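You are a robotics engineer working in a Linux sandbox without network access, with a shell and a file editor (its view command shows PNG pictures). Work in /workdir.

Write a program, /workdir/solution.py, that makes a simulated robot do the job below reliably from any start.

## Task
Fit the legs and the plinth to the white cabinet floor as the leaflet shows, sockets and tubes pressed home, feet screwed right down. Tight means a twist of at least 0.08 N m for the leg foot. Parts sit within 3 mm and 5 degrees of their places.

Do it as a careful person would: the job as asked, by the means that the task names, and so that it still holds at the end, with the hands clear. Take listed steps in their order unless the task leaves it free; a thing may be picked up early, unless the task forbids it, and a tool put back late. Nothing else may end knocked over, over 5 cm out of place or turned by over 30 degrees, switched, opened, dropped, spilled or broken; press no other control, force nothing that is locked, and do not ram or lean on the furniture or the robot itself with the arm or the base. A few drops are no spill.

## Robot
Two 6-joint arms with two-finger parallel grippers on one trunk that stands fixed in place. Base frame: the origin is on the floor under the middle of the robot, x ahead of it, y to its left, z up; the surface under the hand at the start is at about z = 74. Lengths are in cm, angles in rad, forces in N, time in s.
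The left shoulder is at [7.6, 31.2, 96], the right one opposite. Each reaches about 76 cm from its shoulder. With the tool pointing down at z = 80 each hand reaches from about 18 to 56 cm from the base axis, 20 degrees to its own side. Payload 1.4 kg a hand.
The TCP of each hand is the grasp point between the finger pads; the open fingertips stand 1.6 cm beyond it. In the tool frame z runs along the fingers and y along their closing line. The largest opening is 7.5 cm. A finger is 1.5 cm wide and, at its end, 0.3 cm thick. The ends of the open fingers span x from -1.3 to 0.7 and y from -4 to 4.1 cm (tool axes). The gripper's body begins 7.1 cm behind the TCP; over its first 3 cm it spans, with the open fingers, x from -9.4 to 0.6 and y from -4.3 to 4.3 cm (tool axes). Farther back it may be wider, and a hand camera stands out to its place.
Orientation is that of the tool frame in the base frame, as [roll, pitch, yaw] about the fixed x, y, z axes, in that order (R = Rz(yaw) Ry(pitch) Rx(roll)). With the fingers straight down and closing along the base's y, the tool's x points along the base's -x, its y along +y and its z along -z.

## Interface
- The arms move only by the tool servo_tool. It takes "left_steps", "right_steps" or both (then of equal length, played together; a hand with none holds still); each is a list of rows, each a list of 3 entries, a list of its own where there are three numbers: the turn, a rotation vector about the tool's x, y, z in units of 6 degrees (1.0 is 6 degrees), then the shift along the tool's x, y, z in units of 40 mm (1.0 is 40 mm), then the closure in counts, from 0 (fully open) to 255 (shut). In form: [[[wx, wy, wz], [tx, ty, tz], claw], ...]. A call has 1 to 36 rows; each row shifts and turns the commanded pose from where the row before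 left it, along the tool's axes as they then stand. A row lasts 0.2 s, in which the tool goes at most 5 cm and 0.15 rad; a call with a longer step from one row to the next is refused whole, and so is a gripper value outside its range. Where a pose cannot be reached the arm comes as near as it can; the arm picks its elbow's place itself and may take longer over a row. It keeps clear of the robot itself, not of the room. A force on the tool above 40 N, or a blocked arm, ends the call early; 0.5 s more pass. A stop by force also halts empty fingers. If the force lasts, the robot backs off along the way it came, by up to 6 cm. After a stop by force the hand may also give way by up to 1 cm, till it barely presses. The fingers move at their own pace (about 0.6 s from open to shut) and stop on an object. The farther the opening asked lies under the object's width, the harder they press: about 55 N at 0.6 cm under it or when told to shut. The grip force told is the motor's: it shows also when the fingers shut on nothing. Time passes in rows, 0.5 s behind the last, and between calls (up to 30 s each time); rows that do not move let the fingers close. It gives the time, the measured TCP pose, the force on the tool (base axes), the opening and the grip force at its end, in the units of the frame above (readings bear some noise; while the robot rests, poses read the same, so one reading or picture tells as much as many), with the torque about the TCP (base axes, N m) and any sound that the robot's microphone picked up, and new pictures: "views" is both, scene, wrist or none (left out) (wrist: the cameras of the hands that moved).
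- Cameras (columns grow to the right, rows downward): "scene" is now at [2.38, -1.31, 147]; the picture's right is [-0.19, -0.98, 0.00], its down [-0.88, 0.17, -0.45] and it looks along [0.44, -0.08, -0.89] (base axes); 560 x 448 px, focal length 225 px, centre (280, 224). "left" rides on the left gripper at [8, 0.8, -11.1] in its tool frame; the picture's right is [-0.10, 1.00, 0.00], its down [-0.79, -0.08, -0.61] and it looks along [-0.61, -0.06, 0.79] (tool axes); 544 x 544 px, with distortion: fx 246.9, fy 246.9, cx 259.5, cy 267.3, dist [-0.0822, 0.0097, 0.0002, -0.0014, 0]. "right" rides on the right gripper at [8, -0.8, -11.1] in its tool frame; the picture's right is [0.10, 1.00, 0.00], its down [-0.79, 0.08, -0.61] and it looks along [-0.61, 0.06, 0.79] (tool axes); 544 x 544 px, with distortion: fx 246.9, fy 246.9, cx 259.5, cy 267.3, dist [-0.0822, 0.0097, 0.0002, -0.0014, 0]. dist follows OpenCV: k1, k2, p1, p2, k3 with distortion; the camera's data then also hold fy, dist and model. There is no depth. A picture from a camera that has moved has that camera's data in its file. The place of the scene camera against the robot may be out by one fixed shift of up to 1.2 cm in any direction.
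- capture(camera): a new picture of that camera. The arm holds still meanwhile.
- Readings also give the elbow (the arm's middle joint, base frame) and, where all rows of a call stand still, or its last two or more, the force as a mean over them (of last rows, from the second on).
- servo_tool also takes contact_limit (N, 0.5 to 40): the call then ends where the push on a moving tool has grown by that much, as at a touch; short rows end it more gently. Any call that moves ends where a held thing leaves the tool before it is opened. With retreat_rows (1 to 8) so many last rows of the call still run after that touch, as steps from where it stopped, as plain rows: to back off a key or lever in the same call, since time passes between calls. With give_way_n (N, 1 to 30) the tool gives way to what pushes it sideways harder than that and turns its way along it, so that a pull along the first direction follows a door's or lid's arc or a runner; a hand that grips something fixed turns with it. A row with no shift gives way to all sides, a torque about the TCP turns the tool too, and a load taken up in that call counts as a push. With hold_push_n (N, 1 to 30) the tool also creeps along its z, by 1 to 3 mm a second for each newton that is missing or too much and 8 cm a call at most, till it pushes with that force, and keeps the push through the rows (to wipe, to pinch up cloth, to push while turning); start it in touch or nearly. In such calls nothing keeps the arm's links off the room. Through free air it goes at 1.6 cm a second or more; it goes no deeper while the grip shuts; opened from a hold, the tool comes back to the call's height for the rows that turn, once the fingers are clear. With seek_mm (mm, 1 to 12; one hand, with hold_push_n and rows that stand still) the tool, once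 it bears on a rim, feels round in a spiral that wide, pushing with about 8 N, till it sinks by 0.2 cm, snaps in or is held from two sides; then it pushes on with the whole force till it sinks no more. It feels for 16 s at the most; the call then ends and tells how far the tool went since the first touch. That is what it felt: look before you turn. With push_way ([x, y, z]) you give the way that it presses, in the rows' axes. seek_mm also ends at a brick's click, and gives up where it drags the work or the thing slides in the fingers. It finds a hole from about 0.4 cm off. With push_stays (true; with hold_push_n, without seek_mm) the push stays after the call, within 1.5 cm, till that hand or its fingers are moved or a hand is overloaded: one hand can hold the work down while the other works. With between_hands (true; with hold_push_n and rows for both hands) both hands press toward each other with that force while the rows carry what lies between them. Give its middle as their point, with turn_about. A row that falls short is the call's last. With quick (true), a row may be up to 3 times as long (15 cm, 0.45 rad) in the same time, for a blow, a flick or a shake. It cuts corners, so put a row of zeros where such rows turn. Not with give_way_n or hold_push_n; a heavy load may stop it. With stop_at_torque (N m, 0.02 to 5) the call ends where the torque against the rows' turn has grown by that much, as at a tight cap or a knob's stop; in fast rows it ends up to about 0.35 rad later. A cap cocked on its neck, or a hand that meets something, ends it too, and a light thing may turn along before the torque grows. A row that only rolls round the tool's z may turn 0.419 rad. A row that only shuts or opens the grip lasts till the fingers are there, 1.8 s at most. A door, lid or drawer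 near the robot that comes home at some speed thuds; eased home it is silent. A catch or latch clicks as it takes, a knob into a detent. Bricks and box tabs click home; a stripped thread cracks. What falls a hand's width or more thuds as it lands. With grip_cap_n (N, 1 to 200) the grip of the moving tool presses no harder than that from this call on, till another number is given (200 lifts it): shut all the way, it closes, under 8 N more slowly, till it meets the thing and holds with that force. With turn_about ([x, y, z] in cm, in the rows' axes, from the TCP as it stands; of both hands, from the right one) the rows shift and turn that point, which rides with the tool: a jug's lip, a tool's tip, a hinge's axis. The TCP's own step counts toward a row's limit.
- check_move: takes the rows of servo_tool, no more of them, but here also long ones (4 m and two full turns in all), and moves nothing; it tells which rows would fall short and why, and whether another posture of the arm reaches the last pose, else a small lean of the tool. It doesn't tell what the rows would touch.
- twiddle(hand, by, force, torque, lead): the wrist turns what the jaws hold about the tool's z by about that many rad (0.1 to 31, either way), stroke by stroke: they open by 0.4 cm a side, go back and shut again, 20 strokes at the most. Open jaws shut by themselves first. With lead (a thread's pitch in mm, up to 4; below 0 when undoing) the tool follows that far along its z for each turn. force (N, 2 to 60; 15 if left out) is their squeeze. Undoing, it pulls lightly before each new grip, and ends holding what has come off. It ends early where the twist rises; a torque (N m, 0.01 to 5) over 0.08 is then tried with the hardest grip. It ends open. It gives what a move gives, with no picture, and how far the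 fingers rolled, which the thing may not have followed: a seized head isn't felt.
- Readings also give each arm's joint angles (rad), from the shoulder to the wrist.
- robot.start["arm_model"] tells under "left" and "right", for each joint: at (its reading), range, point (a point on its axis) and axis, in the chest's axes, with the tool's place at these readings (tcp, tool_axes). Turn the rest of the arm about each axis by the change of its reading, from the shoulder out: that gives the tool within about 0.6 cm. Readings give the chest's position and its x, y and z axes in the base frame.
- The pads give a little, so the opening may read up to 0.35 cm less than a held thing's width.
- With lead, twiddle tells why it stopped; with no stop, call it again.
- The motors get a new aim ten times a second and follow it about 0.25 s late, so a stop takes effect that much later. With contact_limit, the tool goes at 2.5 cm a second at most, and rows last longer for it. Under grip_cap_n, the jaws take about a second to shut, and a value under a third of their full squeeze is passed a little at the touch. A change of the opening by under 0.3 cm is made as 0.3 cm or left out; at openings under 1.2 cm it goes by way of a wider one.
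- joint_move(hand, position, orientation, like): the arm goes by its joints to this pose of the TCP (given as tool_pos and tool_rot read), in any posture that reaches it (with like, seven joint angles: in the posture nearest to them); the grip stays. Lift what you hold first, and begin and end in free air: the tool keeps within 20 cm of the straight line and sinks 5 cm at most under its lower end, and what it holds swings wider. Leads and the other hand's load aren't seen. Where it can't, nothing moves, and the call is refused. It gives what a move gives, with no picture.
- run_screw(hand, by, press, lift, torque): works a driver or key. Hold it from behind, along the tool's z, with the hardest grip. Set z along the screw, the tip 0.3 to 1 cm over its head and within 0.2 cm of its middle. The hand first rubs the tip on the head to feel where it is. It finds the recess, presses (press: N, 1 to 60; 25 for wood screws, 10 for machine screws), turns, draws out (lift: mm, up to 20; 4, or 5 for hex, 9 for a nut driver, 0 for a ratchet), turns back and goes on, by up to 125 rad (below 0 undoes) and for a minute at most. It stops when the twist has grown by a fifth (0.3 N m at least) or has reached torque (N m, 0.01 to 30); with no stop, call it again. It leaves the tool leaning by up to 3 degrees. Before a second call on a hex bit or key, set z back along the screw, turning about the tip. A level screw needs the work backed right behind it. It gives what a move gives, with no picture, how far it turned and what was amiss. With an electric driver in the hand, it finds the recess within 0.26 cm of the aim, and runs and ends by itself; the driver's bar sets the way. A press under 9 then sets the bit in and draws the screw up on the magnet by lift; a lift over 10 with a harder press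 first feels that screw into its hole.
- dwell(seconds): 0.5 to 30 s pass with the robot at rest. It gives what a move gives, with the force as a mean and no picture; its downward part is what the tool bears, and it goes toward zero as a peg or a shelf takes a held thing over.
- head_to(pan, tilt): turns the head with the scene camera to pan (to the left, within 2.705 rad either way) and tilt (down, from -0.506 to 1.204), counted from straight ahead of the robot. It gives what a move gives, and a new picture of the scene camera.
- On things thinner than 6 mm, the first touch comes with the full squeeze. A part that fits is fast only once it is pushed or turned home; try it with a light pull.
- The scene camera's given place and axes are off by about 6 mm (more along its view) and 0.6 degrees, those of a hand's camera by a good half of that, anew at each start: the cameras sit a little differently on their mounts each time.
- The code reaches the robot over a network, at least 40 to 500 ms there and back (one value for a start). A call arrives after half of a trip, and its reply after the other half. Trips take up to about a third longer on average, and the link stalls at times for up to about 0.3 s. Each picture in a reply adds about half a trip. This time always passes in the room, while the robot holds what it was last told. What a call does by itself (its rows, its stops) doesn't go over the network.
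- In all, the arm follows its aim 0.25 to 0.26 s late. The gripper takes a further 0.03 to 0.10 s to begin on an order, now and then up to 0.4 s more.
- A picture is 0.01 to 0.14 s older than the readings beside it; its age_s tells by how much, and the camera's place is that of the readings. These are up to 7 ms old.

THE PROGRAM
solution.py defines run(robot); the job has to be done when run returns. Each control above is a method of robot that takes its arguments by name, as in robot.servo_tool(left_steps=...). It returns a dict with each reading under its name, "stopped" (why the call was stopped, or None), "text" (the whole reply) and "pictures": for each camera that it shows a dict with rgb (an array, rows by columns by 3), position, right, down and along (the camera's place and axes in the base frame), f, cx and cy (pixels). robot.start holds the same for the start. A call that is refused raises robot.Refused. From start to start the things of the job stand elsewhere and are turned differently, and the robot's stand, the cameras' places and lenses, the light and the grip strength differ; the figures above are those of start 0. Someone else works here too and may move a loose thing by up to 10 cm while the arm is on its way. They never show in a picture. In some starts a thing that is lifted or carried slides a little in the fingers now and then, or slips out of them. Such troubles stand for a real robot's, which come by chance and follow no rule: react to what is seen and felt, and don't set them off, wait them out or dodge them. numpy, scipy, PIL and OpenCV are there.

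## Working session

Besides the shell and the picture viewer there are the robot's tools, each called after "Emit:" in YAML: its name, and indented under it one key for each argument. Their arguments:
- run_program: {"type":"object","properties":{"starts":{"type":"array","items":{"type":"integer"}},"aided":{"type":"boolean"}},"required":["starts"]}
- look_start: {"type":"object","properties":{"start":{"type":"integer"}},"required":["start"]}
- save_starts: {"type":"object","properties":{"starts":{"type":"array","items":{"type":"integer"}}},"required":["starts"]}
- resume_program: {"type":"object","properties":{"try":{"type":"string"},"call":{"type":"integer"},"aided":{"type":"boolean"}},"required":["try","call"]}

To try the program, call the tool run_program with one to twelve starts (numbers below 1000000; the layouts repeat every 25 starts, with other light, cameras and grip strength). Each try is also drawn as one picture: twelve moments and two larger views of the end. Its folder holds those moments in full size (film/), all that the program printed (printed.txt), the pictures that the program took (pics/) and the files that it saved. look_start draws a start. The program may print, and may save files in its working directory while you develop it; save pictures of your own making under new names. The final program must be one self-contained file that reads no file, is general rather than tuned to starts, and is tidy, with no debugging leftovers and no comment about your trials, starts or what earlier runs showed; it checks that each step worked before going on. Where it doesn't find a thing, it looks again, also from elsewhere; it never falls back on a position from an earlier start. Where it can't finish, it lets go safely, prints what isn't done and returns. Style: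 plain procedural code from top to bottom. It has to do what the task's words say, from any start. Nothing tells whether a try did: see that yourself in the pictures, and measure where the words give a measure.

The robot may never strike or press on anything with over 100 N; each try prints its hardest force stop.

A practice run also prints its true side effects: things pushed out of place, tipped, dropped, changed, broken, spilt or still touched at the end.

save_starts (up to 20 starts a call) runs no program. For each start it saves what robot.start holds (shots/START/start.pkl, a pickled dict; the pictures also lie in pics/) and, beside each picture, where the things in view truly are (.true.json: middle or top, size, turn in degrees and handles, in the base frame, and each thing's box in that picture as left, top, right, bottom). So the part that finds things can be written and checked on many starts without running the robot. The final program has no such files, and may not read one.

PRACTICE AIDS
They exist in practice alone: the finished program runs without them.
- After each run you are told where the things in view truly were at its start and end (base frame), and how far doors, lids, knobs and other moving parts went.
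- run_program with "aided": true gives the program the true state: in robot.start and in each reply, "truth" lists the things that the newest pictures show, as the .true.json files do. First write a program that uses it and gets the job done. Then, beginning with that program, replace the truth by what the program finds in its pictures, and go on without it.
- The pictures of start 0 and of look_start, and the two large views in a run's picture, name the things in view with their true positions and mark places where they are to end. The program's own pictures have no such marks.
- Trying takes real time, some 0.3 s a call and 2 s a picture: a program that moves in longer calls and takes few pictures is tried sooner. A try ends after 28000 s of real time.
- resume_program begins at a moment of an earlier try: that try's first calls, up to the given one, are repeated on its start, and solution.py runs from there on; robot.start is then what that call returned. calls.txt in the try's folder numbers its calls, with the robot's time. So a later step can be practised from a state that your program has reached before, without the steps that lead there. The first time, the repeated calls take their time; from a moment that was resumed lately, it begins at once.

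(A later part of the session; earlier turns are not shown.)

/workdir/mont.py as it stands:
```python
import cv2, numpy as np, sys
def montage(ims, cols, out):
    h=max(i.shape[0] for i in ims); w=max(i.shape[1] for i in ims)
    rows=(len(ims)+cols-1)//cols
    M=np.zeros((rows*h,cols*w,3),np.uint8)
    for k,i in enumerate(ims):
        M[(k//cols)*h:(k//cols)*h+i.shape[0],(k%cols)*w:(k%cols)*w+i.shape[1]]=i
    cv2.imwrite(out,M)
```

Emit:
run_program:
  starts: [150,151,152,153,154,155,156,157,158,159]

```text
start 150: the program ran to its end; ended at 2452 s after 846 calls; force stops 0; side effects: none; picture: runs/053_start150/film.png
truly, at the start (base frame, cm): plinth clip middle [67.3, -37.7, 75.7], turned -117.0 degrees; plinth clip middle [34.7, -61.4, 75.7], turned -113.0 degrees; plinth board middle [49.0, -55.6, 78.9], turned -180.0 degrees; leg socket middle [41.7, 8.3, 75.6], turned 178.0 degrees; leg tube middle [70.8, 8.7, 75.6], turned 13.0 degrees; leg foot middle [72.2, -48.5, 75.7], turned 37.0 degrees; leg socket middle [34.6, 26.9, 75.6], turned 19.0 degrees; leg tube middle [67.5, 18.6, 75.6], turned -112.0 degrees; leg foot middle [56.1, -46.9, 75.7], turned 102.0 degrees; leg socket middle [51.9, 7.0, 75.6], turned -13.0 degrees; leg tube middle [55.0, 23.0, 75.6], turned -106.0 degrees; leg foot middle [29.0, -32.9, 75.7], turned -47.0 degrees; leg socket middle [44.9, 24.3, 75.6], turned 9.0 degrees; leg tube middle [54.9, 40.8, 75.6], turned 173.0 degrees; leg foot middle [56.0, -35.0, 75.7], turned 52.0 degrees; cabinet floor middle [49.5, -14.0, 74.9], turned -90.0 degrees
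truly, at the end (base frame, cm): plinth clip middle [55.4, -24.5, 79.7], turned -90.0 degrees; plinth clip middle [55.3, -3.5, 79.8], turned -90.0 degrees; plinth board middle [58.5, -14.0, 80.7], turned -90.0 degrees; leg socket middle [54.7, -24.5, 76.4], turned -90.0 degrees; leg tube middle [41.0, -24.6, 80.4], turned -81.0 degrees; leg foot middle [41.0, -3.6, 84.2], turned 41.0 degrees; leg socket middle [41.0, -24.5, 76.5], turned 0.0 degrees; leg tube middle [41.0, -3.6, 80.4], turned -89.0 degrees; leg foot middle [54.4, -3.5, 84.2], turned 109.0 degrees; leg socket middle [54.7, -3.5, 76.5], turned 0.0 degrees; leg tube middle [54.7, -24.5, 80.4], turned -115.0 degrees; leg foot middle [41.0, -24.6, 84.2], turned -59.0 degrees; leg socket middle [41.0, -3.5, 76.5], turned 0.0 degrees; leg tube middle [54.5, -3.5, 80.5], turned 104.0 degrees; leg foot middle [54.7, -24.5, 84.1], turned 57.0 degrees
Setback with leg tube 1: the leg tube is not where it was
Setback with leg tube 1: the leg tube does not sit on its seat
Setback with leg tube 2: the leg tube has not gone home
Setback with leg tube 3: the leg tube does not sit on its seat
Setback with plinth board 1: the plinth does not hang in its place
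All parts are fitted.

start 151: the program ran to its end; ended at 1832 s after 641 calls; force stops 0; side effects: none; picture: runs/053_start151/film.png
truly, at the start (base frame, cm): plinth clip middle [26.3, -24.5, 75.7], turned 168.0 degrees; plinth clip middle [62.9, -19.6, 75.7], turned 139.0 degrees; plinth board middle [44.0, -40.6, 78.9], turned -180.0 degrees; leg socket middle [34.1, 27.4, 75.6], turned -88.0 degrees; leg tube middle [57.1, 24.6, 75.6], turned 61.0 degrees; leg foot middle [52.3, -27.6, 75.7], turned 95.0 degrees; leg socket middle [33.7, 36.8, 75.6], turned -104.0 degrees; leg tube middle [59.0, 29.6, 75.6], turned 27.0 degrees; leg foot middle [43.5, -51.1, 75.7], turned -95.0 degrees; leg socket middle [45.2, 22.4, 75.6], turned 109.0 degrees; leg tube middle [50.8, 38.2, 75.6], turned 94.0 degrees; leg foot middle [27.0, -14.1, 75.7], turned 9.0 degrees; leg socket middle [42.7, 35.8, 75.6], turned 163.0 degrees; leg tube middle [59.5, 41.7, 75.6], turned 76.0 degrees; leg foot middle [46.3, -26.0, 75.7], turned -154.0 degrees; cabinet floor middle [44.5, 1.0, 74.9], turned -90.0 degrees
truly, at the end (base frame, cm): plinth clip middle [50.4, 11.5, 79.7], turned -90.0 degrees; plinth clip middle [50.4, -9.5, 79.7], turned -90.0 degrees; plinth board middle [53.6, 1.0, 80.7], turned -90.0 degrees; leg socket middle [36.0, 11.5, 76.5], turned -90.0 degrees; leg tube middle [49.7, -9.5, 80.4], turned -139.0 degrees; leg foot middle [49.7, -9.5, 84.1], turned 25.0 degrees; leg socket middle [49.7, 11.5, 76.4], turned -180.0 degrees; leg tube middle [36.0, -9.5, 80.4], turned -172.0 degrees; leg foot middle [49.7, 11.5, 84.1], turned -55.0 degrees; leg socket middle [49.7, -9.5, 76.4], turned 0.0 degrees; leg tube middle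 [49.7, 11.5, 80.4], turned 74.0 degrees; leg foot middle [36.0, -9.5, 84.2], turned 13.0 degrees; leg socket middle [36.0, -9.5, 76.5], turned 90.0 degrees; leg tube middle [35.9, 11.5, 80.4], turned 179.0 degrees; leg foot middle [35.9, 11.5, 84.2], turned -165.0 degrees; white swatch middle [32.0, -91.0, 74.9], turned -86.0 degrees
Setback with leg tube 2: the leg tube is not where it was
All parts are fitted.

start 152: the program ran to its end; ended at 2031 s after 709 calls; force stops 0; side effects: none; picture: runs/053_start152/film.png
truly, at the start (base frame, cm): plinth clip middle [68.7, -12.0, 75.7], turned -175.0 degrees; plinth clip middle [66.3, -35.9, 75.7], turned -105.0 degrees; plinth board middle [49.0, -45.6, 78.9], turned -180.0 degrees; leg socket middle [34.6, 23.5, 75.6], turned -11.0 degrees; leg tube middle [53.9, 21.8, 75.6], turned 87.0 degrees; leg foot middle [49.1, -53.1, 75.7], turned 129.0 degrees; leg socket middle [46.4, 38.5, 75.6], turned 142.0 degrees; leg tube middle [66.4, 23.5, 75.6], turned 41.0 degrees; leg foot middle [56.6, -26.5, 75.7], turned -152.0 degrees; leg socket middle [46.9, 16.3, 75.6], turned -14.0 degrees; leg tube middle [60.6, 32.2, 75.6], turned 134.0 degrees; leg foot middle [28.9, -33.8, 75.7], turned 60.0 degrees; leg socket middle [43.3, 28.1, 75.6], turned 3.0 degrees; leg tube middle [65.5, 46.1, 75.6], turned 40.0 degrees; leg foot middle [53.3, -39.3, 75.7], turned -98.0 degrees
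truly, at the end (base frame, cm): plinth clip middle [55.3, 6.5, 79.7], turned -90.0 degrees; plinth clip middle [55.4, -14.5, 79.7], turned -90.0 degrees; plinth board middle [58.6, -4.0, 80.7], turned -90.0 degrees; leg socket middle [54.7, -14.5, 76.4], turned -90.0 degrees; leg tube middle [54.7, -14.5, 80.4], turned -175.0 degrees; leg foot middle [54.7, 6.5, 84.2], turned 147.0 degrees; leg socket middle [54.7, 6.5, 76.5], turned 180.0 degrees; leg tube middle [41.0, -14.5, 80.4], turned -166.0 degrees; leg foot middle [40.9, 6.5, 84.2], turned -114.0 degrees; leg socket middle [41.0, -14.5, 76.5], turned 0.0 degrees; leg tube middle [41.0, 6.5, 80.4], turned 170.0 degrees; leg foot middle [41.0, -14.6, 84.2], turned 64.0 degrees; leg socket middle [41.0, 6.5, 76.5], turned 0.0 degrees; leg tube middle [54.7, 6.5, 80.4], turned 90.0 degrees; leg foot middle [54.7, -14.5, 84.1], turned 94.0 degrees
All parts are fitted.

start 153: the program ran to its end; ended at 1829 s after 644 calls; force stops 0; side effects: none; picture: runs/053_start153/film.png
truly, at the start (base frame, cm): plinth clip middle [54.0, -37.7, 75.7], turned 24.0 degrees; plinth clip middle [61.5, -47.1, 75.7], turned -69.0 degrees; plinth board middle [44.0, -55.6, 78.9], turned -180.0 degrees; leg socket middle [30.3, 10.0, 75.6], turned 58.0 degrees; leg tube middle [62.8, 10.0, 75.6], turned 45.0 degrees; leg foot middle [48.5, -47.2, 75.7], turned -168.0 degrees; leg socket middle [30.4, 19.7, 75.6], turned -94.0 degrees; leg tube middle [54.0, 9.6, 75.6], turned -73.0 degrees; leg foot middle [26.7, -41.8, 75.7], turned -33.0 degrees; leg socket middle [45.6, 13.5, 75.6], turned 176.0 degrees; leg tube middle [57.0, 19.7, 75.6], turned 150.0 degrees; leg foot middle [26.9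, -35.1, 75.7], turned 170.0 degrees; leg socket middle [41.1, 24.2, 75.6], turned 96.0 degrees; leg tube middle [43.7, 35.2, 75.6], turned -57.0 degrees; cabinet floor middle [44.5, -14.0, 74.9], turned -90.0 degrees
truly, at the end (base frame, cm): plinth clip middle [50.4, -24.4, 79.7], turned -90.0 degrees; plinth clip middle [50.4, -3.5, 79.7], turned -90.0 degrees; plinth board middle [53.6, -14.1, 80.7], turned -90.0 degrees; leg socket middle [49.7, -24.5, 76.4], turned 0.0 degrees; leg tube middle [36.0, -3.5, 80.4], turned -157.0 degrees; leg foot middle [49.7, -24.5, 84.1], turned -85.0 degrees; leg socket middle [36.0, -24.5, 76.5], turned -90.0 degrees; leg tube middle [49.7, -3.5, 80.4], turned -151.0 degrees; leg foot middle [36.0, -3.5, 84.2], turned -165.0 degrees; leg socket middle [36.0, -3.5, 76.5], turned 180.0 degrees; leg tube middle [36.0, -24.5, 80.4], turned -96.0 degrees; leg foot middle [36.0, -24.6, 84.2], turned 167.0 degrees; leg socket middle [49.7, -3.5, 76.5], turned 0.0 degrees; leg tube middle [49.7, -24.5, 80.4], turned 135.0 degrees; leg foot middle [49.7, -3.5, 84.2], turned -36.0 degrees
All parts are fitted.

start 154: the program ran to its end; ended at 1767 s after 656 calls; force stops 0; side effects: none; picture: runs/053_start154/film.png
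truly, at the start (base frame, cm): plinth clip middle [58.4, -33.7, 75.7], turned -179.0 degrees; plinth clip middle [53.5, -40.9, 75.7], turned -110.0 degrees; plinth board middle [44.0, -50.6, 78.9], turned -180.0 degrees; leg socket middle [26.6, 5.3, 75.6], turned -78.0 degrees; leg tube middle [60.2, 15.3, 75.6], turned 3.0 degrees; leg foot middle [63.5, -25.7, 75.7], turned 74.0 degrees; leg socket middle [34.0, 19.3, 75.6], turned 22.0 degrees; leg tube middle [53.1, 21.6, 78.2], turned -94.0 degrees; leg foot middle [46.3, -36.4, 75.7], turned -96.0 degrees; leg socket middle [50.2, 13.3, 75.6], turned 157.0 degrees; leg tube middle [53.9, 27.2, 78.2], turned -81.0 degrees; leg foot middle [24.2, -41.9, 75.7], turned 171.0 degrees; leg socket middle [44.7, 22.3, 75.6], turned -95.0 degrees; leg tube middle [39.3, 29.5, 78.2], turned -53.0 degrees; leg foot middle [44.0, -57.2, 75.7], turned 93.0 degrees; cabinet floor middle [44.5, -9.0, 74.9], turned -90.0 degrees
truly, at the end (base frame, cm): plinth clip middle [50.4, 1.5, 79.7], turned -90.0 degrees; plinth clip middle [50.2, -19.5, 79.7], turned -90.0 degrees; plinth board middle [53.4, -9.0, 80.7], turned -90.0 degrees; leg socket middle [49.7, -19.5, 76.4], turned -90.0 degrees; leg tube middle [36.0, 1.5, 80.4], turned -33.0 degrees; leg foot middle [49.7, 1.5, 84.2], turned 82.0 degrees; leg socket middle [49.7, 1.5, 76.5], turned 180.0 degrees; leg tube middle [49.7, 1.5, 80.4], turned -158.0 degrees; leg foot middle [36.0, 1.5, 84.2], turned -106.0 degrees; leg socket middle [36.0, 1.5, 76.5], turned 90.0 degrees; leg tube middle [36.0, -19.5, 80.4], turned -123.0 degrees; leg foot middle [36.0, -19.5, 84.2], turned -177.0 degrees; leg socket middle [36.0, -19.5, 76.5], turned 180.0 degrees; leg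 tube middle [49.7, -19.5, 80.4], turned -123.0 degrees; leg foot middle [49.7, -19.5, 84.1], turned -174.0 degrees
Setback with leg tube 4: a move was stopped in row 6 (left hand): the held thing left the tool; the commanded pose is now the measured one
All parts are fitted.

start 155: the program ran to its end; ended at 2027 s after 702 calls; force stops 0; side effects: none; picture: runs/053_start155/film.png
truly, at the start (base frame, cm): plinth clip middle [46.8, -32.1, 75.7], turned -156.0 degrees; plinth clip middle [56.6, -40.9, 75.7], turned 79.0 degrees; plinth board middle [44.0, -50.6, 78.9], turned -180.0 degrees; leg socket middle [28.0, 15.8, 75.6], turned -1.0 degrees; leg tube middle [62.7, 14.4, 75.6], turned 20.0 degrees; leg foot middle [62.8, -13.0, 75.7], turned -116.0 degrees; leg socket middle [30.0, 29.9, 75.6], turned -78.0 degrees; leg tube middle [51.5, 19.0, 78.2], turned -106.0 degrees; leg foot middle [29.0, -58.8, 75.7], turned 140.0 degrees; leg socket middle [40.8, 18.1, 75.6], turned 1.0 degrees; leg tube middle [58.7, 22.6, 75.6], turned 133.0 degrees; leg foot middle [27.2, -41.2, 75.7], turned 125.0 degrees; leg socket middle [46.8, 28.9, 75.6], turned -52.0 degrees; leg tube middle [63.4, 31.0, 75.6], turned 150.0 degrees; leg foot middle [38.2, -61.6, 75.7], turned 57.0 degrees; cabinet floor middle [44.5, -9.0, 74.9], turned -90.0 degrees
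truly, at the end (base frame, cm): plinth clip middle [50.3, -19.5, 79.7], turned -90.0 degrees; plinth clip middle [50.4, 1.5, 79.7], turned -90.0 degrees; plinth board middle [53.5, -9.1, 80.7], turned -90.0 degrees; leg socket middle [49.7, -19.5, 76.5], turned 180.0 degrees; leg tube middle [49.6, 1.5, 80.4], turned 78.0 degrees; leg foot middle [36.0, -19.5, 84.2], turned -128.0 degrees; leg socket middle [49.7, 1.5, 76.5], turned -90.0 degrees; leg tube middle [49.7, -19.5, 80.4], turned -119.0 degrees; leg foot middle [49.6, 1.5, 84.2], turned 164.0 degrees; leg socket middle [36.0, 1.5, 76.5], turned 0.0 degrees; leg tube middle [36.0, -19.5, 80.4], turned 129.0 degrees; leg foot middle [36.0, 1.5, 84.2], turned -16.0 degrees; leg socket middle [36.0, -19.5, 76.5], turned 180.0 degrees; leg tube middle [36.0, 1.5, 80.4], turned 172.0 degrees; leg foot middle [49.7, -19.5, 84.2], turned 151.0 degrees
All parts are fitted.

start 156: the program ran to its end; ended at 1988 s after 688 calls; force stops 0; side effects: none; picture: runs/053_start156/film.png
truly, at the start (base frame, cm): plinth clip middle [50.2, -40.6, 75.7], turned 76.0 degrees; plinth clip middle [24.1, -41.0, 75.7], turned 151.0 degrees; plinth board middle [44.0, -55.6, 78.9], turned -180.0 degrees; leg socket middle [30.4, 11.6, 75.6], turned -171.0 degrees; leg tube middle [51.1, 6.3, 75.6], turned -23.0 degrees; leg foot middle [52.0, -48.6, 75.7], turned -127.0 degrees; leg socket middle [29.6, 20.4, 75.6], turned 27.0 degrees; leg tube middle [72.3, 5.2, 75.6], turned 165.0 degrees; leg foot middle [43.1, -65.6, 75.7], turned 130.0 degrees; leg socket middle [40.0, 8.8, 75.6], turned -107.0 degrees; leg tube middle [64.2, 19.4, 75.6], turned -59.0 degrees; leg foot middle [37.5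, -51.0, 76.0], turned 3.0 degrees; leg socket middle [39.3, 21.4, 75.6], turned -8.0 degrees; leg tube middle [49.1, 20.2, 75.6], turned 171.0 degrees; leg foot middle [26.2, -32.1, 75.7], turned -58.0 degrees; cabinet floor middle [44.5, -14.0, 74.9], turned -90.0 degrees
truly, at the end (base frame, cm): plinth clip middle [50.4, -3.5, 79.7], turned -90.0 degrees; plinth clip middle [50.3, -24.5, 79.7], turned -90.0 degrees; plinth board middle [53.5, -14.0, 80.7], turned -90.0 degrees; leg socket middle [49.6, -24.5, 76.4], turned 0.0 degrees; leg tube middle [49.6, -24.5, 80.4], turned -105.0 degrees; leg foot middle [49.6, -24.5, 84.1], turned -101.0 degrees; leg socket middle [35.9, -24.5, 76.5], turned 0.0 degrees; leg tube middle [35.9, -3.5, 80.4], turned -84.0 degrees; leg foot middle [49.6, -3.5, 84.1], turned 153.0 degrees; leg socket middle [49.6, -3.5, 76.4], turned 90.0 degrees; leg tube middle [49.6, -3.5, 80.4], turned -148.0 degrees; leg foot middle [35.9, -3.5, 84.2], turned -6.0 degrees; leg socket middle [35.9, -3.5, 76.5], turned 0.0 degrees; leg tube middle [35.9, -24.5, 80.4], turned -117.0 degrees; leg foot middle [35.9, -24.5, 84.2], turned -50.0 degrees
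Setback with leg tube 3: the leg tube does not sit on its seat
Setback with leg foot 4: the leg foot is not in its tube
All parts are fitted.

start 157: the program ran to its end; ended at 2649 s after 982 calls; force stops 0; side effects: none; picture: runs/053_start157/film.png
truly, at the start (base frame, cm): plinth clip middle [74.2, -49.5, 75.7], turned -155.0 degrees; plinth board middle [54.0, -55.6, 78.9], turned -180.0 degrees; leg socket middle [38.0, 13.6, 75.6], turned 56.0 degrees; leg tube middle [74.5, 10.4, 75.6], turned -141.0 degrees; leg foot middle [61.0, -42.5, 75.7], turned 86.0 degrees; leg socket middle [45.7, 30.8, 75.6], turned -40.0 degrees; leg tube middle [63.6, 10.8, 75.6], turned 154.0 degrees; leg foot middle [38.3, -33.3, 75.7], turned -8.0 degrees; leg socket middle [48.1, 9.1, 75.6], turned -107.0 degrees; leg foot middle [36.5, -17.1, 75.7], turned -10.0 degrees; leg socket middle [47.2, 20.3, 75.6], turned -93.0 degrees; leg tube middle [56.5, 29.7, 75.6], turned 178.0 degrees; leg foot middle [36.1, -47.5, 75.7], turned -141.0 degrees; cabinet floor middle [54.5, -14.0, 74.9], turned -90.0 degrees
truly, at the end (base frame, cm): plinth clip middle [60.3, -24.4, 79.8], turned -90.0 degrees; plinth clip middle [60.4, -3.5, 79.7], turned -90.0 degrees; plinth board middle [63.5, -14.0, 80.7], turned -90.0 degrees; leg socket middle [59.7, -24.4, 76.5], turned 0.0 degrees; leg tube middle [46.0, -24.5, 80.4], turned -51.0 degrees; leg foot middle [59.7, -24.3, 84.2], turned 82.0 degrees; leg socket middle [46.0, -3.5, 76.5], turned -180.0 degrees; leg tube middle [59.6, -3.5, 80.4], turned 127.0 degrees; leg foot middle [46.0, -3.5, 84.2], turned -91.0 degrees; leg socket middle [59.7, -3.5, 76.5], turned -90.0 degrees; leg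 tube middle [46.0, -3.5, 80.4], turned 167.0 degrees; leg foot middle [59.6, -3.5, 84.2], turned 32.0 degrees; leg socket middle [46.0, -24.5, 76.5], turned -180.0 degrees; leg tube middle [59.7, -24.4, 80.5], turned 131.0 degrees; leg foot middle [46.0, -24.5, 84.2], turned -63.0 degrees
Setback with leg socket 2: the leg socket is not where it was
Setback with plinth board 1: the plinth slipped from a hand
All parts are fitted.

start 158: the program ran to its end; ended at 2167 s after 775 calls; force stops 0; side effects: none; picture: runs/053_start158/film.png
truly, at the start (base frame, cm): plinth clip middle [63.1, -35.3, 75.7], turned 90.0 degrees; plinth clip middle [62.9, -26.3, 75.7], turned 127.0 degrees; plinth board middle [44.0, -45.6, 78.9], turned -180.0 degrees; leg socket middle [29.8, 17.3, 75.6], turned 36.0 degrees; leg tube middle [66.0, 16.1, 75.6], turned -74.0 degrees; leg foot middle [47.0, -39.8, 75.7], turned 53.0 degrees; leg socket middle [31.1, 31.5, 75.6], turned -39.0 degrees; leg tube middle [56.4, 22.4, 75.6], turned 90.0 degrees; leg foot middle [26.0, -24.4, 75.7], turned -161.0 degrees; leg socket middle [40.8, 15.6, 75.6], turned 10.0 degrees; leg tube middle [43.0, 24.6, 75.6], turned 27.0 degrees; leg foot middle [32.9, -41.7, 75.7], turned -25.0 degrees; leg socket middle [44.6, 40.6, 75.6], turned 50.0 degrees; leg tube middle [55.0, 31.7, 75.6], turned -173.0 degrees; leg foot middle [59.9, -52.2, 75.7], turned 155.0 degrees; cabinet floor middle [44.5, -4.0, 74.9], turned -90.0 degrees
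truly, at the end (base frame, cm): plinth clip middle [50.4, 6.5, 79.7], turned -90.0 degrees; plinth clip middle [50.3, -14.5, 79.7], turned -90.0 degrees; plinth board middle [53.6, -4.1, 80.7], turned -90.0 degrees; leg socket middle [36.0, 6.5, 76.5], turned 0.0 degrees; leg tube middle [36.0, 6.5, 80.4], turned -126.0 degrees; leg foot middle [49.7, -14.6, 84.2], turned -176.0 degrees; leg socket middle [36.0, -14.5, 76.5], turned 180.0 degrees; leg tube middle [49.7, 6.5, 80.4], turned -134.0 degrees; leg foot middle [36.0, -14.6, 84.2], turned 34.0 degrees; leg socket middle [49.7, -14.5, 76.5], turned 0.0 degrees; leg tube middle [49.7, -14.6, 80.4], turned 129.0 degrees; leg foot middle [36.0, 6.5, 84.2], turned 16.0 degrees; leg socket middle [49.7, 6.5, 76.5], turned 180.0 degrees; leg tube middle [36.0, -14.5, 80.4], turned -60.0 degrees; leg foot middle [49.7, 6.5, 84.2], turned -155.0 degrees
Setback with leg socket 1: something is in the way of the fingers
Setback with leg tube 1: the leg tube is not where it was
All parts are fitted.

start 159: the program ran to its end; ended at 1943 s after 681 calls; force stops 0; side effects: none; picture: runs/053_start159/film.png
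truly, at the start (base frame, cm): plinth clip middle [65.4, -40.3, 75.7], turned 51.0 degrees; plinth clip middle [44.6, -41.8, 75.7], turned 25.0 degrees; plinth board middle [39.0, -55.6, 78.9], turned -180.0 degrees; leg socket middle [28.3, 13.4, 75.6], turned -162.0 degrees; leg tube middle [51.8, 9.6, 78.2], turned -71.0 degrees; leg foot middle [34.5, -32.7, 75.7], turned 150.0 degrees; leg socket middle [28.0, 26.4, 75.6], turned 20.0 degrees; leg tube middle [47.8, 15.1, 78.2], turned -90.0 degrees; leg foot middle [35.4, -46.4, 76.5], turned -90.0 degrees; leg socket middle [37.7, 9.9, 75.6], turned 56.0 degrees; leg tube middle [48.1, 24.1, 75.6], turned -116.0 degrees; leg foot middle [22.1, -30.9, 75.7], turned 22.0 degrees; leg socket middle [38.8, 26.2, 75.6], turned -65.0 degrees; leg tube middle [34.5, 36.4, 75.6], turned -42.0 degrees; leg foot middle [27.6, -46.4, 76.5], turned -90.0 degrees; cabinet floor middle [39.5, -14.0, 74.9], turned -90.0 degrees
truly, at the end (base frame, cm): plinth clip middle [45.3, -3.3, 79.8], turned -95.0 degrees; plinth clip middle [45.2, -24.5, 79.7], turned -90.0 degrees; plinth board middle [35.5, -14.0, 80.5], turned -90.0 degrees; leg socket middle [44.6, -24.5, 76.5], turned 180.0 degrees; leg tube middle [44.6, -24.5, 80.4], turned -58.0 degrees; leg foot middle [44.6, -24.5, 84.2], turned 120.0 degrees; leg socket middle [44.7, -3.5, 76.6], turned 180.0 degrees; leg tube middle [44.7, -3.3, 80.5], turned 73.0 degrees; leg foot middle [31.0, -24.5, 84.2], turned -90.0 degrees; leg socket middle [31.0, -24.5, 76.5], turned 90.0 degrees; leg tube middle [31.0, -3.5, 80.4], turned 60.0 degrees; leg foot middle [44.7, -3.1, 84.3], turned 29.0 degrees; leg socket middle [31.0, -3.5, 76.5], turned -90.0 degrees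; leg tube middle [31.0, -24.5, 80.4], turned 120.0 degrees; leg foot middle [31.0, -3.5, 84.2], turned -90.0 degrees
Setback with plinth board 1: the plinth is not where it should be
Setback with plinth board 1: there is no plinth board that can be taken
Setback with plinth board 1: there is no plinth board that can be taken
Setback with plinth board 1: there is no plinth board that can be taken
Setback with plinth board 1: there is no plinth board that can be taken
Setback with plinth board 1: there is no plinth board that can be taken
Setback with plinth board 1: there is no plinth board that can be taken
Setback with plinth board 1: there is no plinth board that can be taken
Setback with plinth board 1: there is no plinth board that can be taken
Setback with plinth board 1: there is no plinth board that can be taken
Not done: plinth board 1
```

```bash
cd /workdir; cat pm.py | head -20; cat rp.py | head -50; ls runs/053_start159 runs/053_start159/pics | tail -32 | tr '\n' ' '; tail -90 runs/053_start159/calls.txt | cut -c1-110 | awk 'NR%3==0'
```

```text
import sys,cv2,glob
from mont import montage
run=sys.argv[1]; size=int(sys.argv[2]); cols=int(sys.argv[3]); ims=[]
for n in sys.argv[4:]:
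    for f in sorted(glob.glob(f'runs/{run}/pics/{n}*.png')):
        im=cv2.imread(f); im=cv2.resize(im,(size,size*im.shape[0]//im.shape[1]),interpolation=cv2.INTER_AREA)
        cv2.putText(im,f.split('/')[-1][:-4],(4,16),0,0.5,(0,255,255),1); ims.append(im)
montage(ims,cols,'v/a.png')
# rebuild calibration + views from a production run's pictures
exec(open('off.py').read())
def picture_of(f):
    j=json.load(open(f[:-3]+'json')); j['rgb']=cv2.imread(f)[:,:,::-1].copy(); return j
def pics(run,a,b):
    L=[(int(f.split('/')[-1].split('_')[0]),f.split('_')[-1][:-4],f) for f in glob.glob(f'runs/{run}/pics/*t.png')]
    return sorted(x for x in L if a<=x[0]<=b)
def view_of(hand,f,opening=7.5):
    arm=[a for a in job.arms if a.name==hand][0]; p=picture_of(f)
    arm.motor=joint_angles(inv(arm.root)@given_camera(p)@inv(arm.mount)); arm.command=arm.motor.copy(); arm.way=np.zeros(6)
    arm.q=true_angles(arm,arm.errors); arm.opening=opening; arm.reply={'pictures':{hand:p}}
    return _hand_view(arm)
def begin(run,start,F,upto=60):
    st=pickle.load(open(f'shots/{start}/start.pkl','rb'))
    vars(job).update(robot=Record(start=st),things=[],bench=[],whites={},heard='',squeeze=200,rakings=0,leeway=.4,dice=np.random.default_rng(0))
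    job.arms=[make_arm('left',1),make_arm('right',-1)]; job.base=shift(-np.r_[F,74])
    for arm in job.arms: arm.shoulder=job.base@arm.root
    for n,h,f in pics(run,1,upto): v=view_of(h,f); print(n,h[0],v.holes,end='; ')
    print()
def all_fitted():
    job.things=[]
    for kind in SMALL_PARTS:
        for leg in range(kind.count):
            t=make_thing(kind,seats(kind,leg)[0]); t.seat=leg; t.fast=True; job.things.append(t)
697_scene.json 697_scene.png 699_right.json 699_right.png 701_right.json 701_right.png 704_left.json 704_left.png 708_scene.json 708_scene.png 710_right.json 710_right.png 713_left.json 713_left.png 715_left.json 715_left.png 719_scene.json 719_scene.png 721_right.json 721_right.png 723_right.json 723_right.png 726_left.json 726_left.png 730_scene.json 730_scene.png 732_left.json 732_left.png 734_left.json 734_left.png 736_left.json 736_left.png 594 1692.1 s servo_tool
597 1700.9 s servo_tool
600 1708.2 s servo_tool
603 1719.4 s servo_tool
606 1726.8 s servo_tool
609 1732.6 s capture
612 1748.8 s servo_tool
615 1757.3 s servo_tool
618 1764.2 s capture
621 1772.2 s joint_move
624 1779.2 s servo_tool
627 1787.3 s servo_tool
630 1794.4 s servo_tool
633 1806.2 s servo_tool
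636 1812.7 s servo_tool
639 1820.8 s capture
642 1828.6 s joint_move
645 1841.1 s joint_move
648 1850.1 s servo_tool
651 1857.3 s joint_move
654 1869.6 s joint_move
657 1880.0 s servo_tool
660 1888.4 s servo_tool
663 1895.3 s servo_tool
666 1904.2 s servo_tool
669 1912.4 s servo_tool
672 1918.7 s capture
675 1926.0 s joint_move
678 1934.9 s servo_tool
681 1942.7 s servo_tool
```

View /workdir/runs/053_start159/film.png

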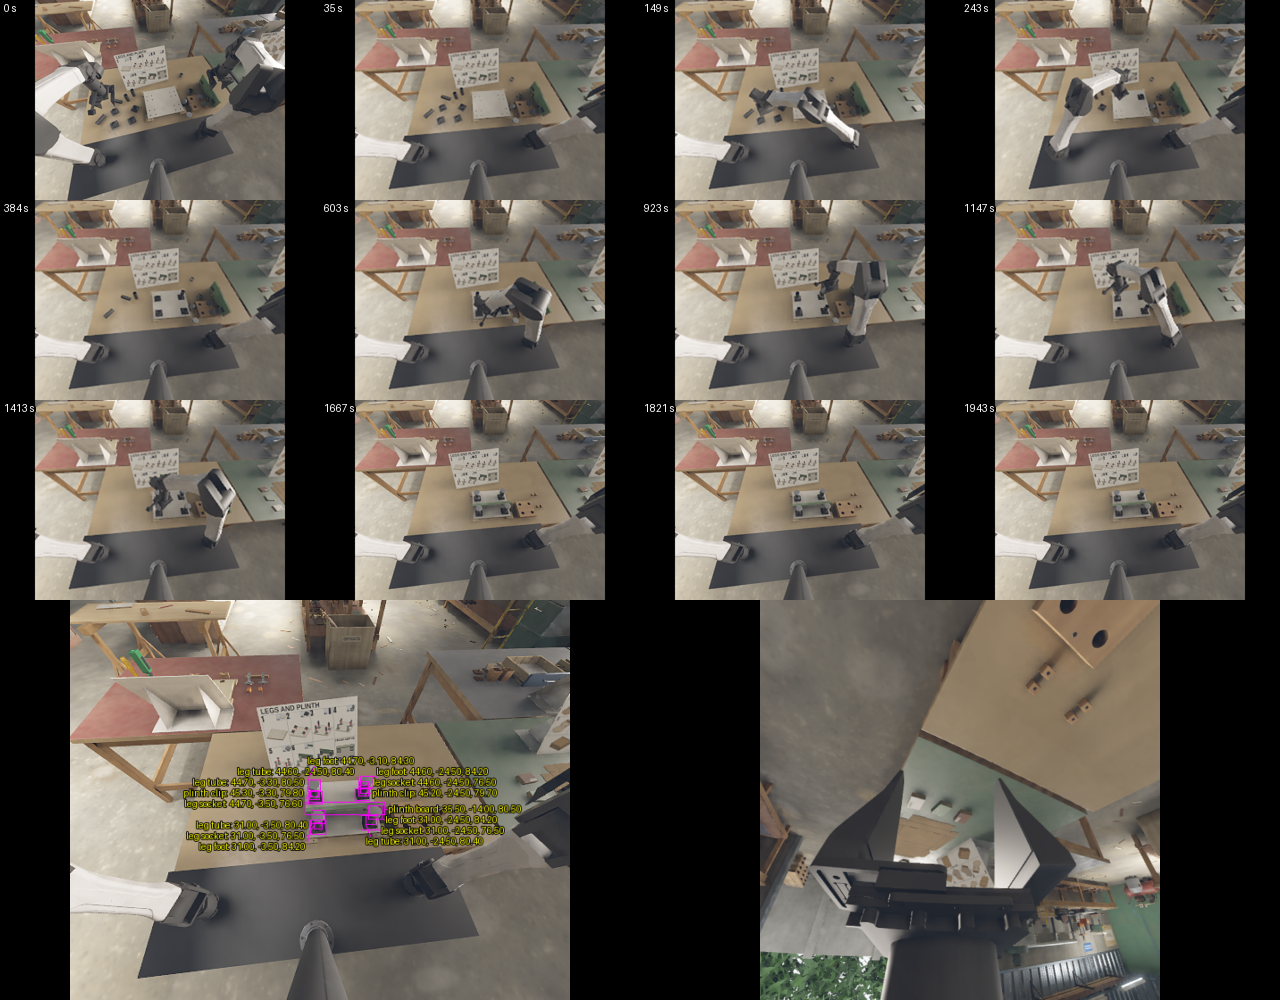

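```bash
cd /workdir && ls && cmp solution.py solution_053.py && wc -l solution.py src/* && ls runs 2>/dev/null | tail -20
```

```text
body.py
build.py
cal.py
cal2.py
cal3.py
cams.py
cond.sh
cy.py
det.py
diag.py
dr.py
dt.py
ed.py
exp
fp.py
ih.py
ih2.py
ih3.py
ih4.py
jq.py
landstat.py
lay.pkl
lay.py
lg.sh
mdata.py
mem.py
mfeat.py
mk.sh
mk2.sh
mock.py
mock2.py
mont.py
mouth.txt
off.py
pics
pl.py
pl2.py
pl2.sh
plA.txt
plB.txt
plot.py
plruns.txt
pm.py
poses.pkl
rp.py
runs
s1.txt
s2.txt
sb.sh
sg.py
shots
show.py
shp.py
shp2.py
simplan.py
slips.py
solution.py
solution_044.py
solution_047.py
solution_053.py
src
src_bak10
src_bak11
src_bak12
src_bak13
src_bak14
src_bak15
src_bak16
src_bak17
src_bak18
src_bak4
src_bak5
src_bak6
src_bak7
src_bak8
src_bak9
start0
t.py
t133.py
tw.py
v
watch.py
why.py
why2.py
zv.py
  2656 solution.py
    90 src/a_head.py
   139 src/b_arm.py
   199 src/c_motion.py
   205 src/d_parts.py
   210 src/e_camera.py
   104 src/f_fit.py
   298 src/g_find.py
   367 src/h_plan.py
   219 src/i_look.py
   182 src/j_hand.py
   241 src/k_job.py
   328 src/l_plinth.py
   123 src/z_run.py
  5361 total
050_start141
050_start144
051_start130
051_start133
051_start136
051_start137
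052_start108
052_start130
052_start133
052_start136
053_start150
053_start151
053_start152
053_start153
053_start154
053_start155
053_start156
053_start157
053_start158
053_start159
```

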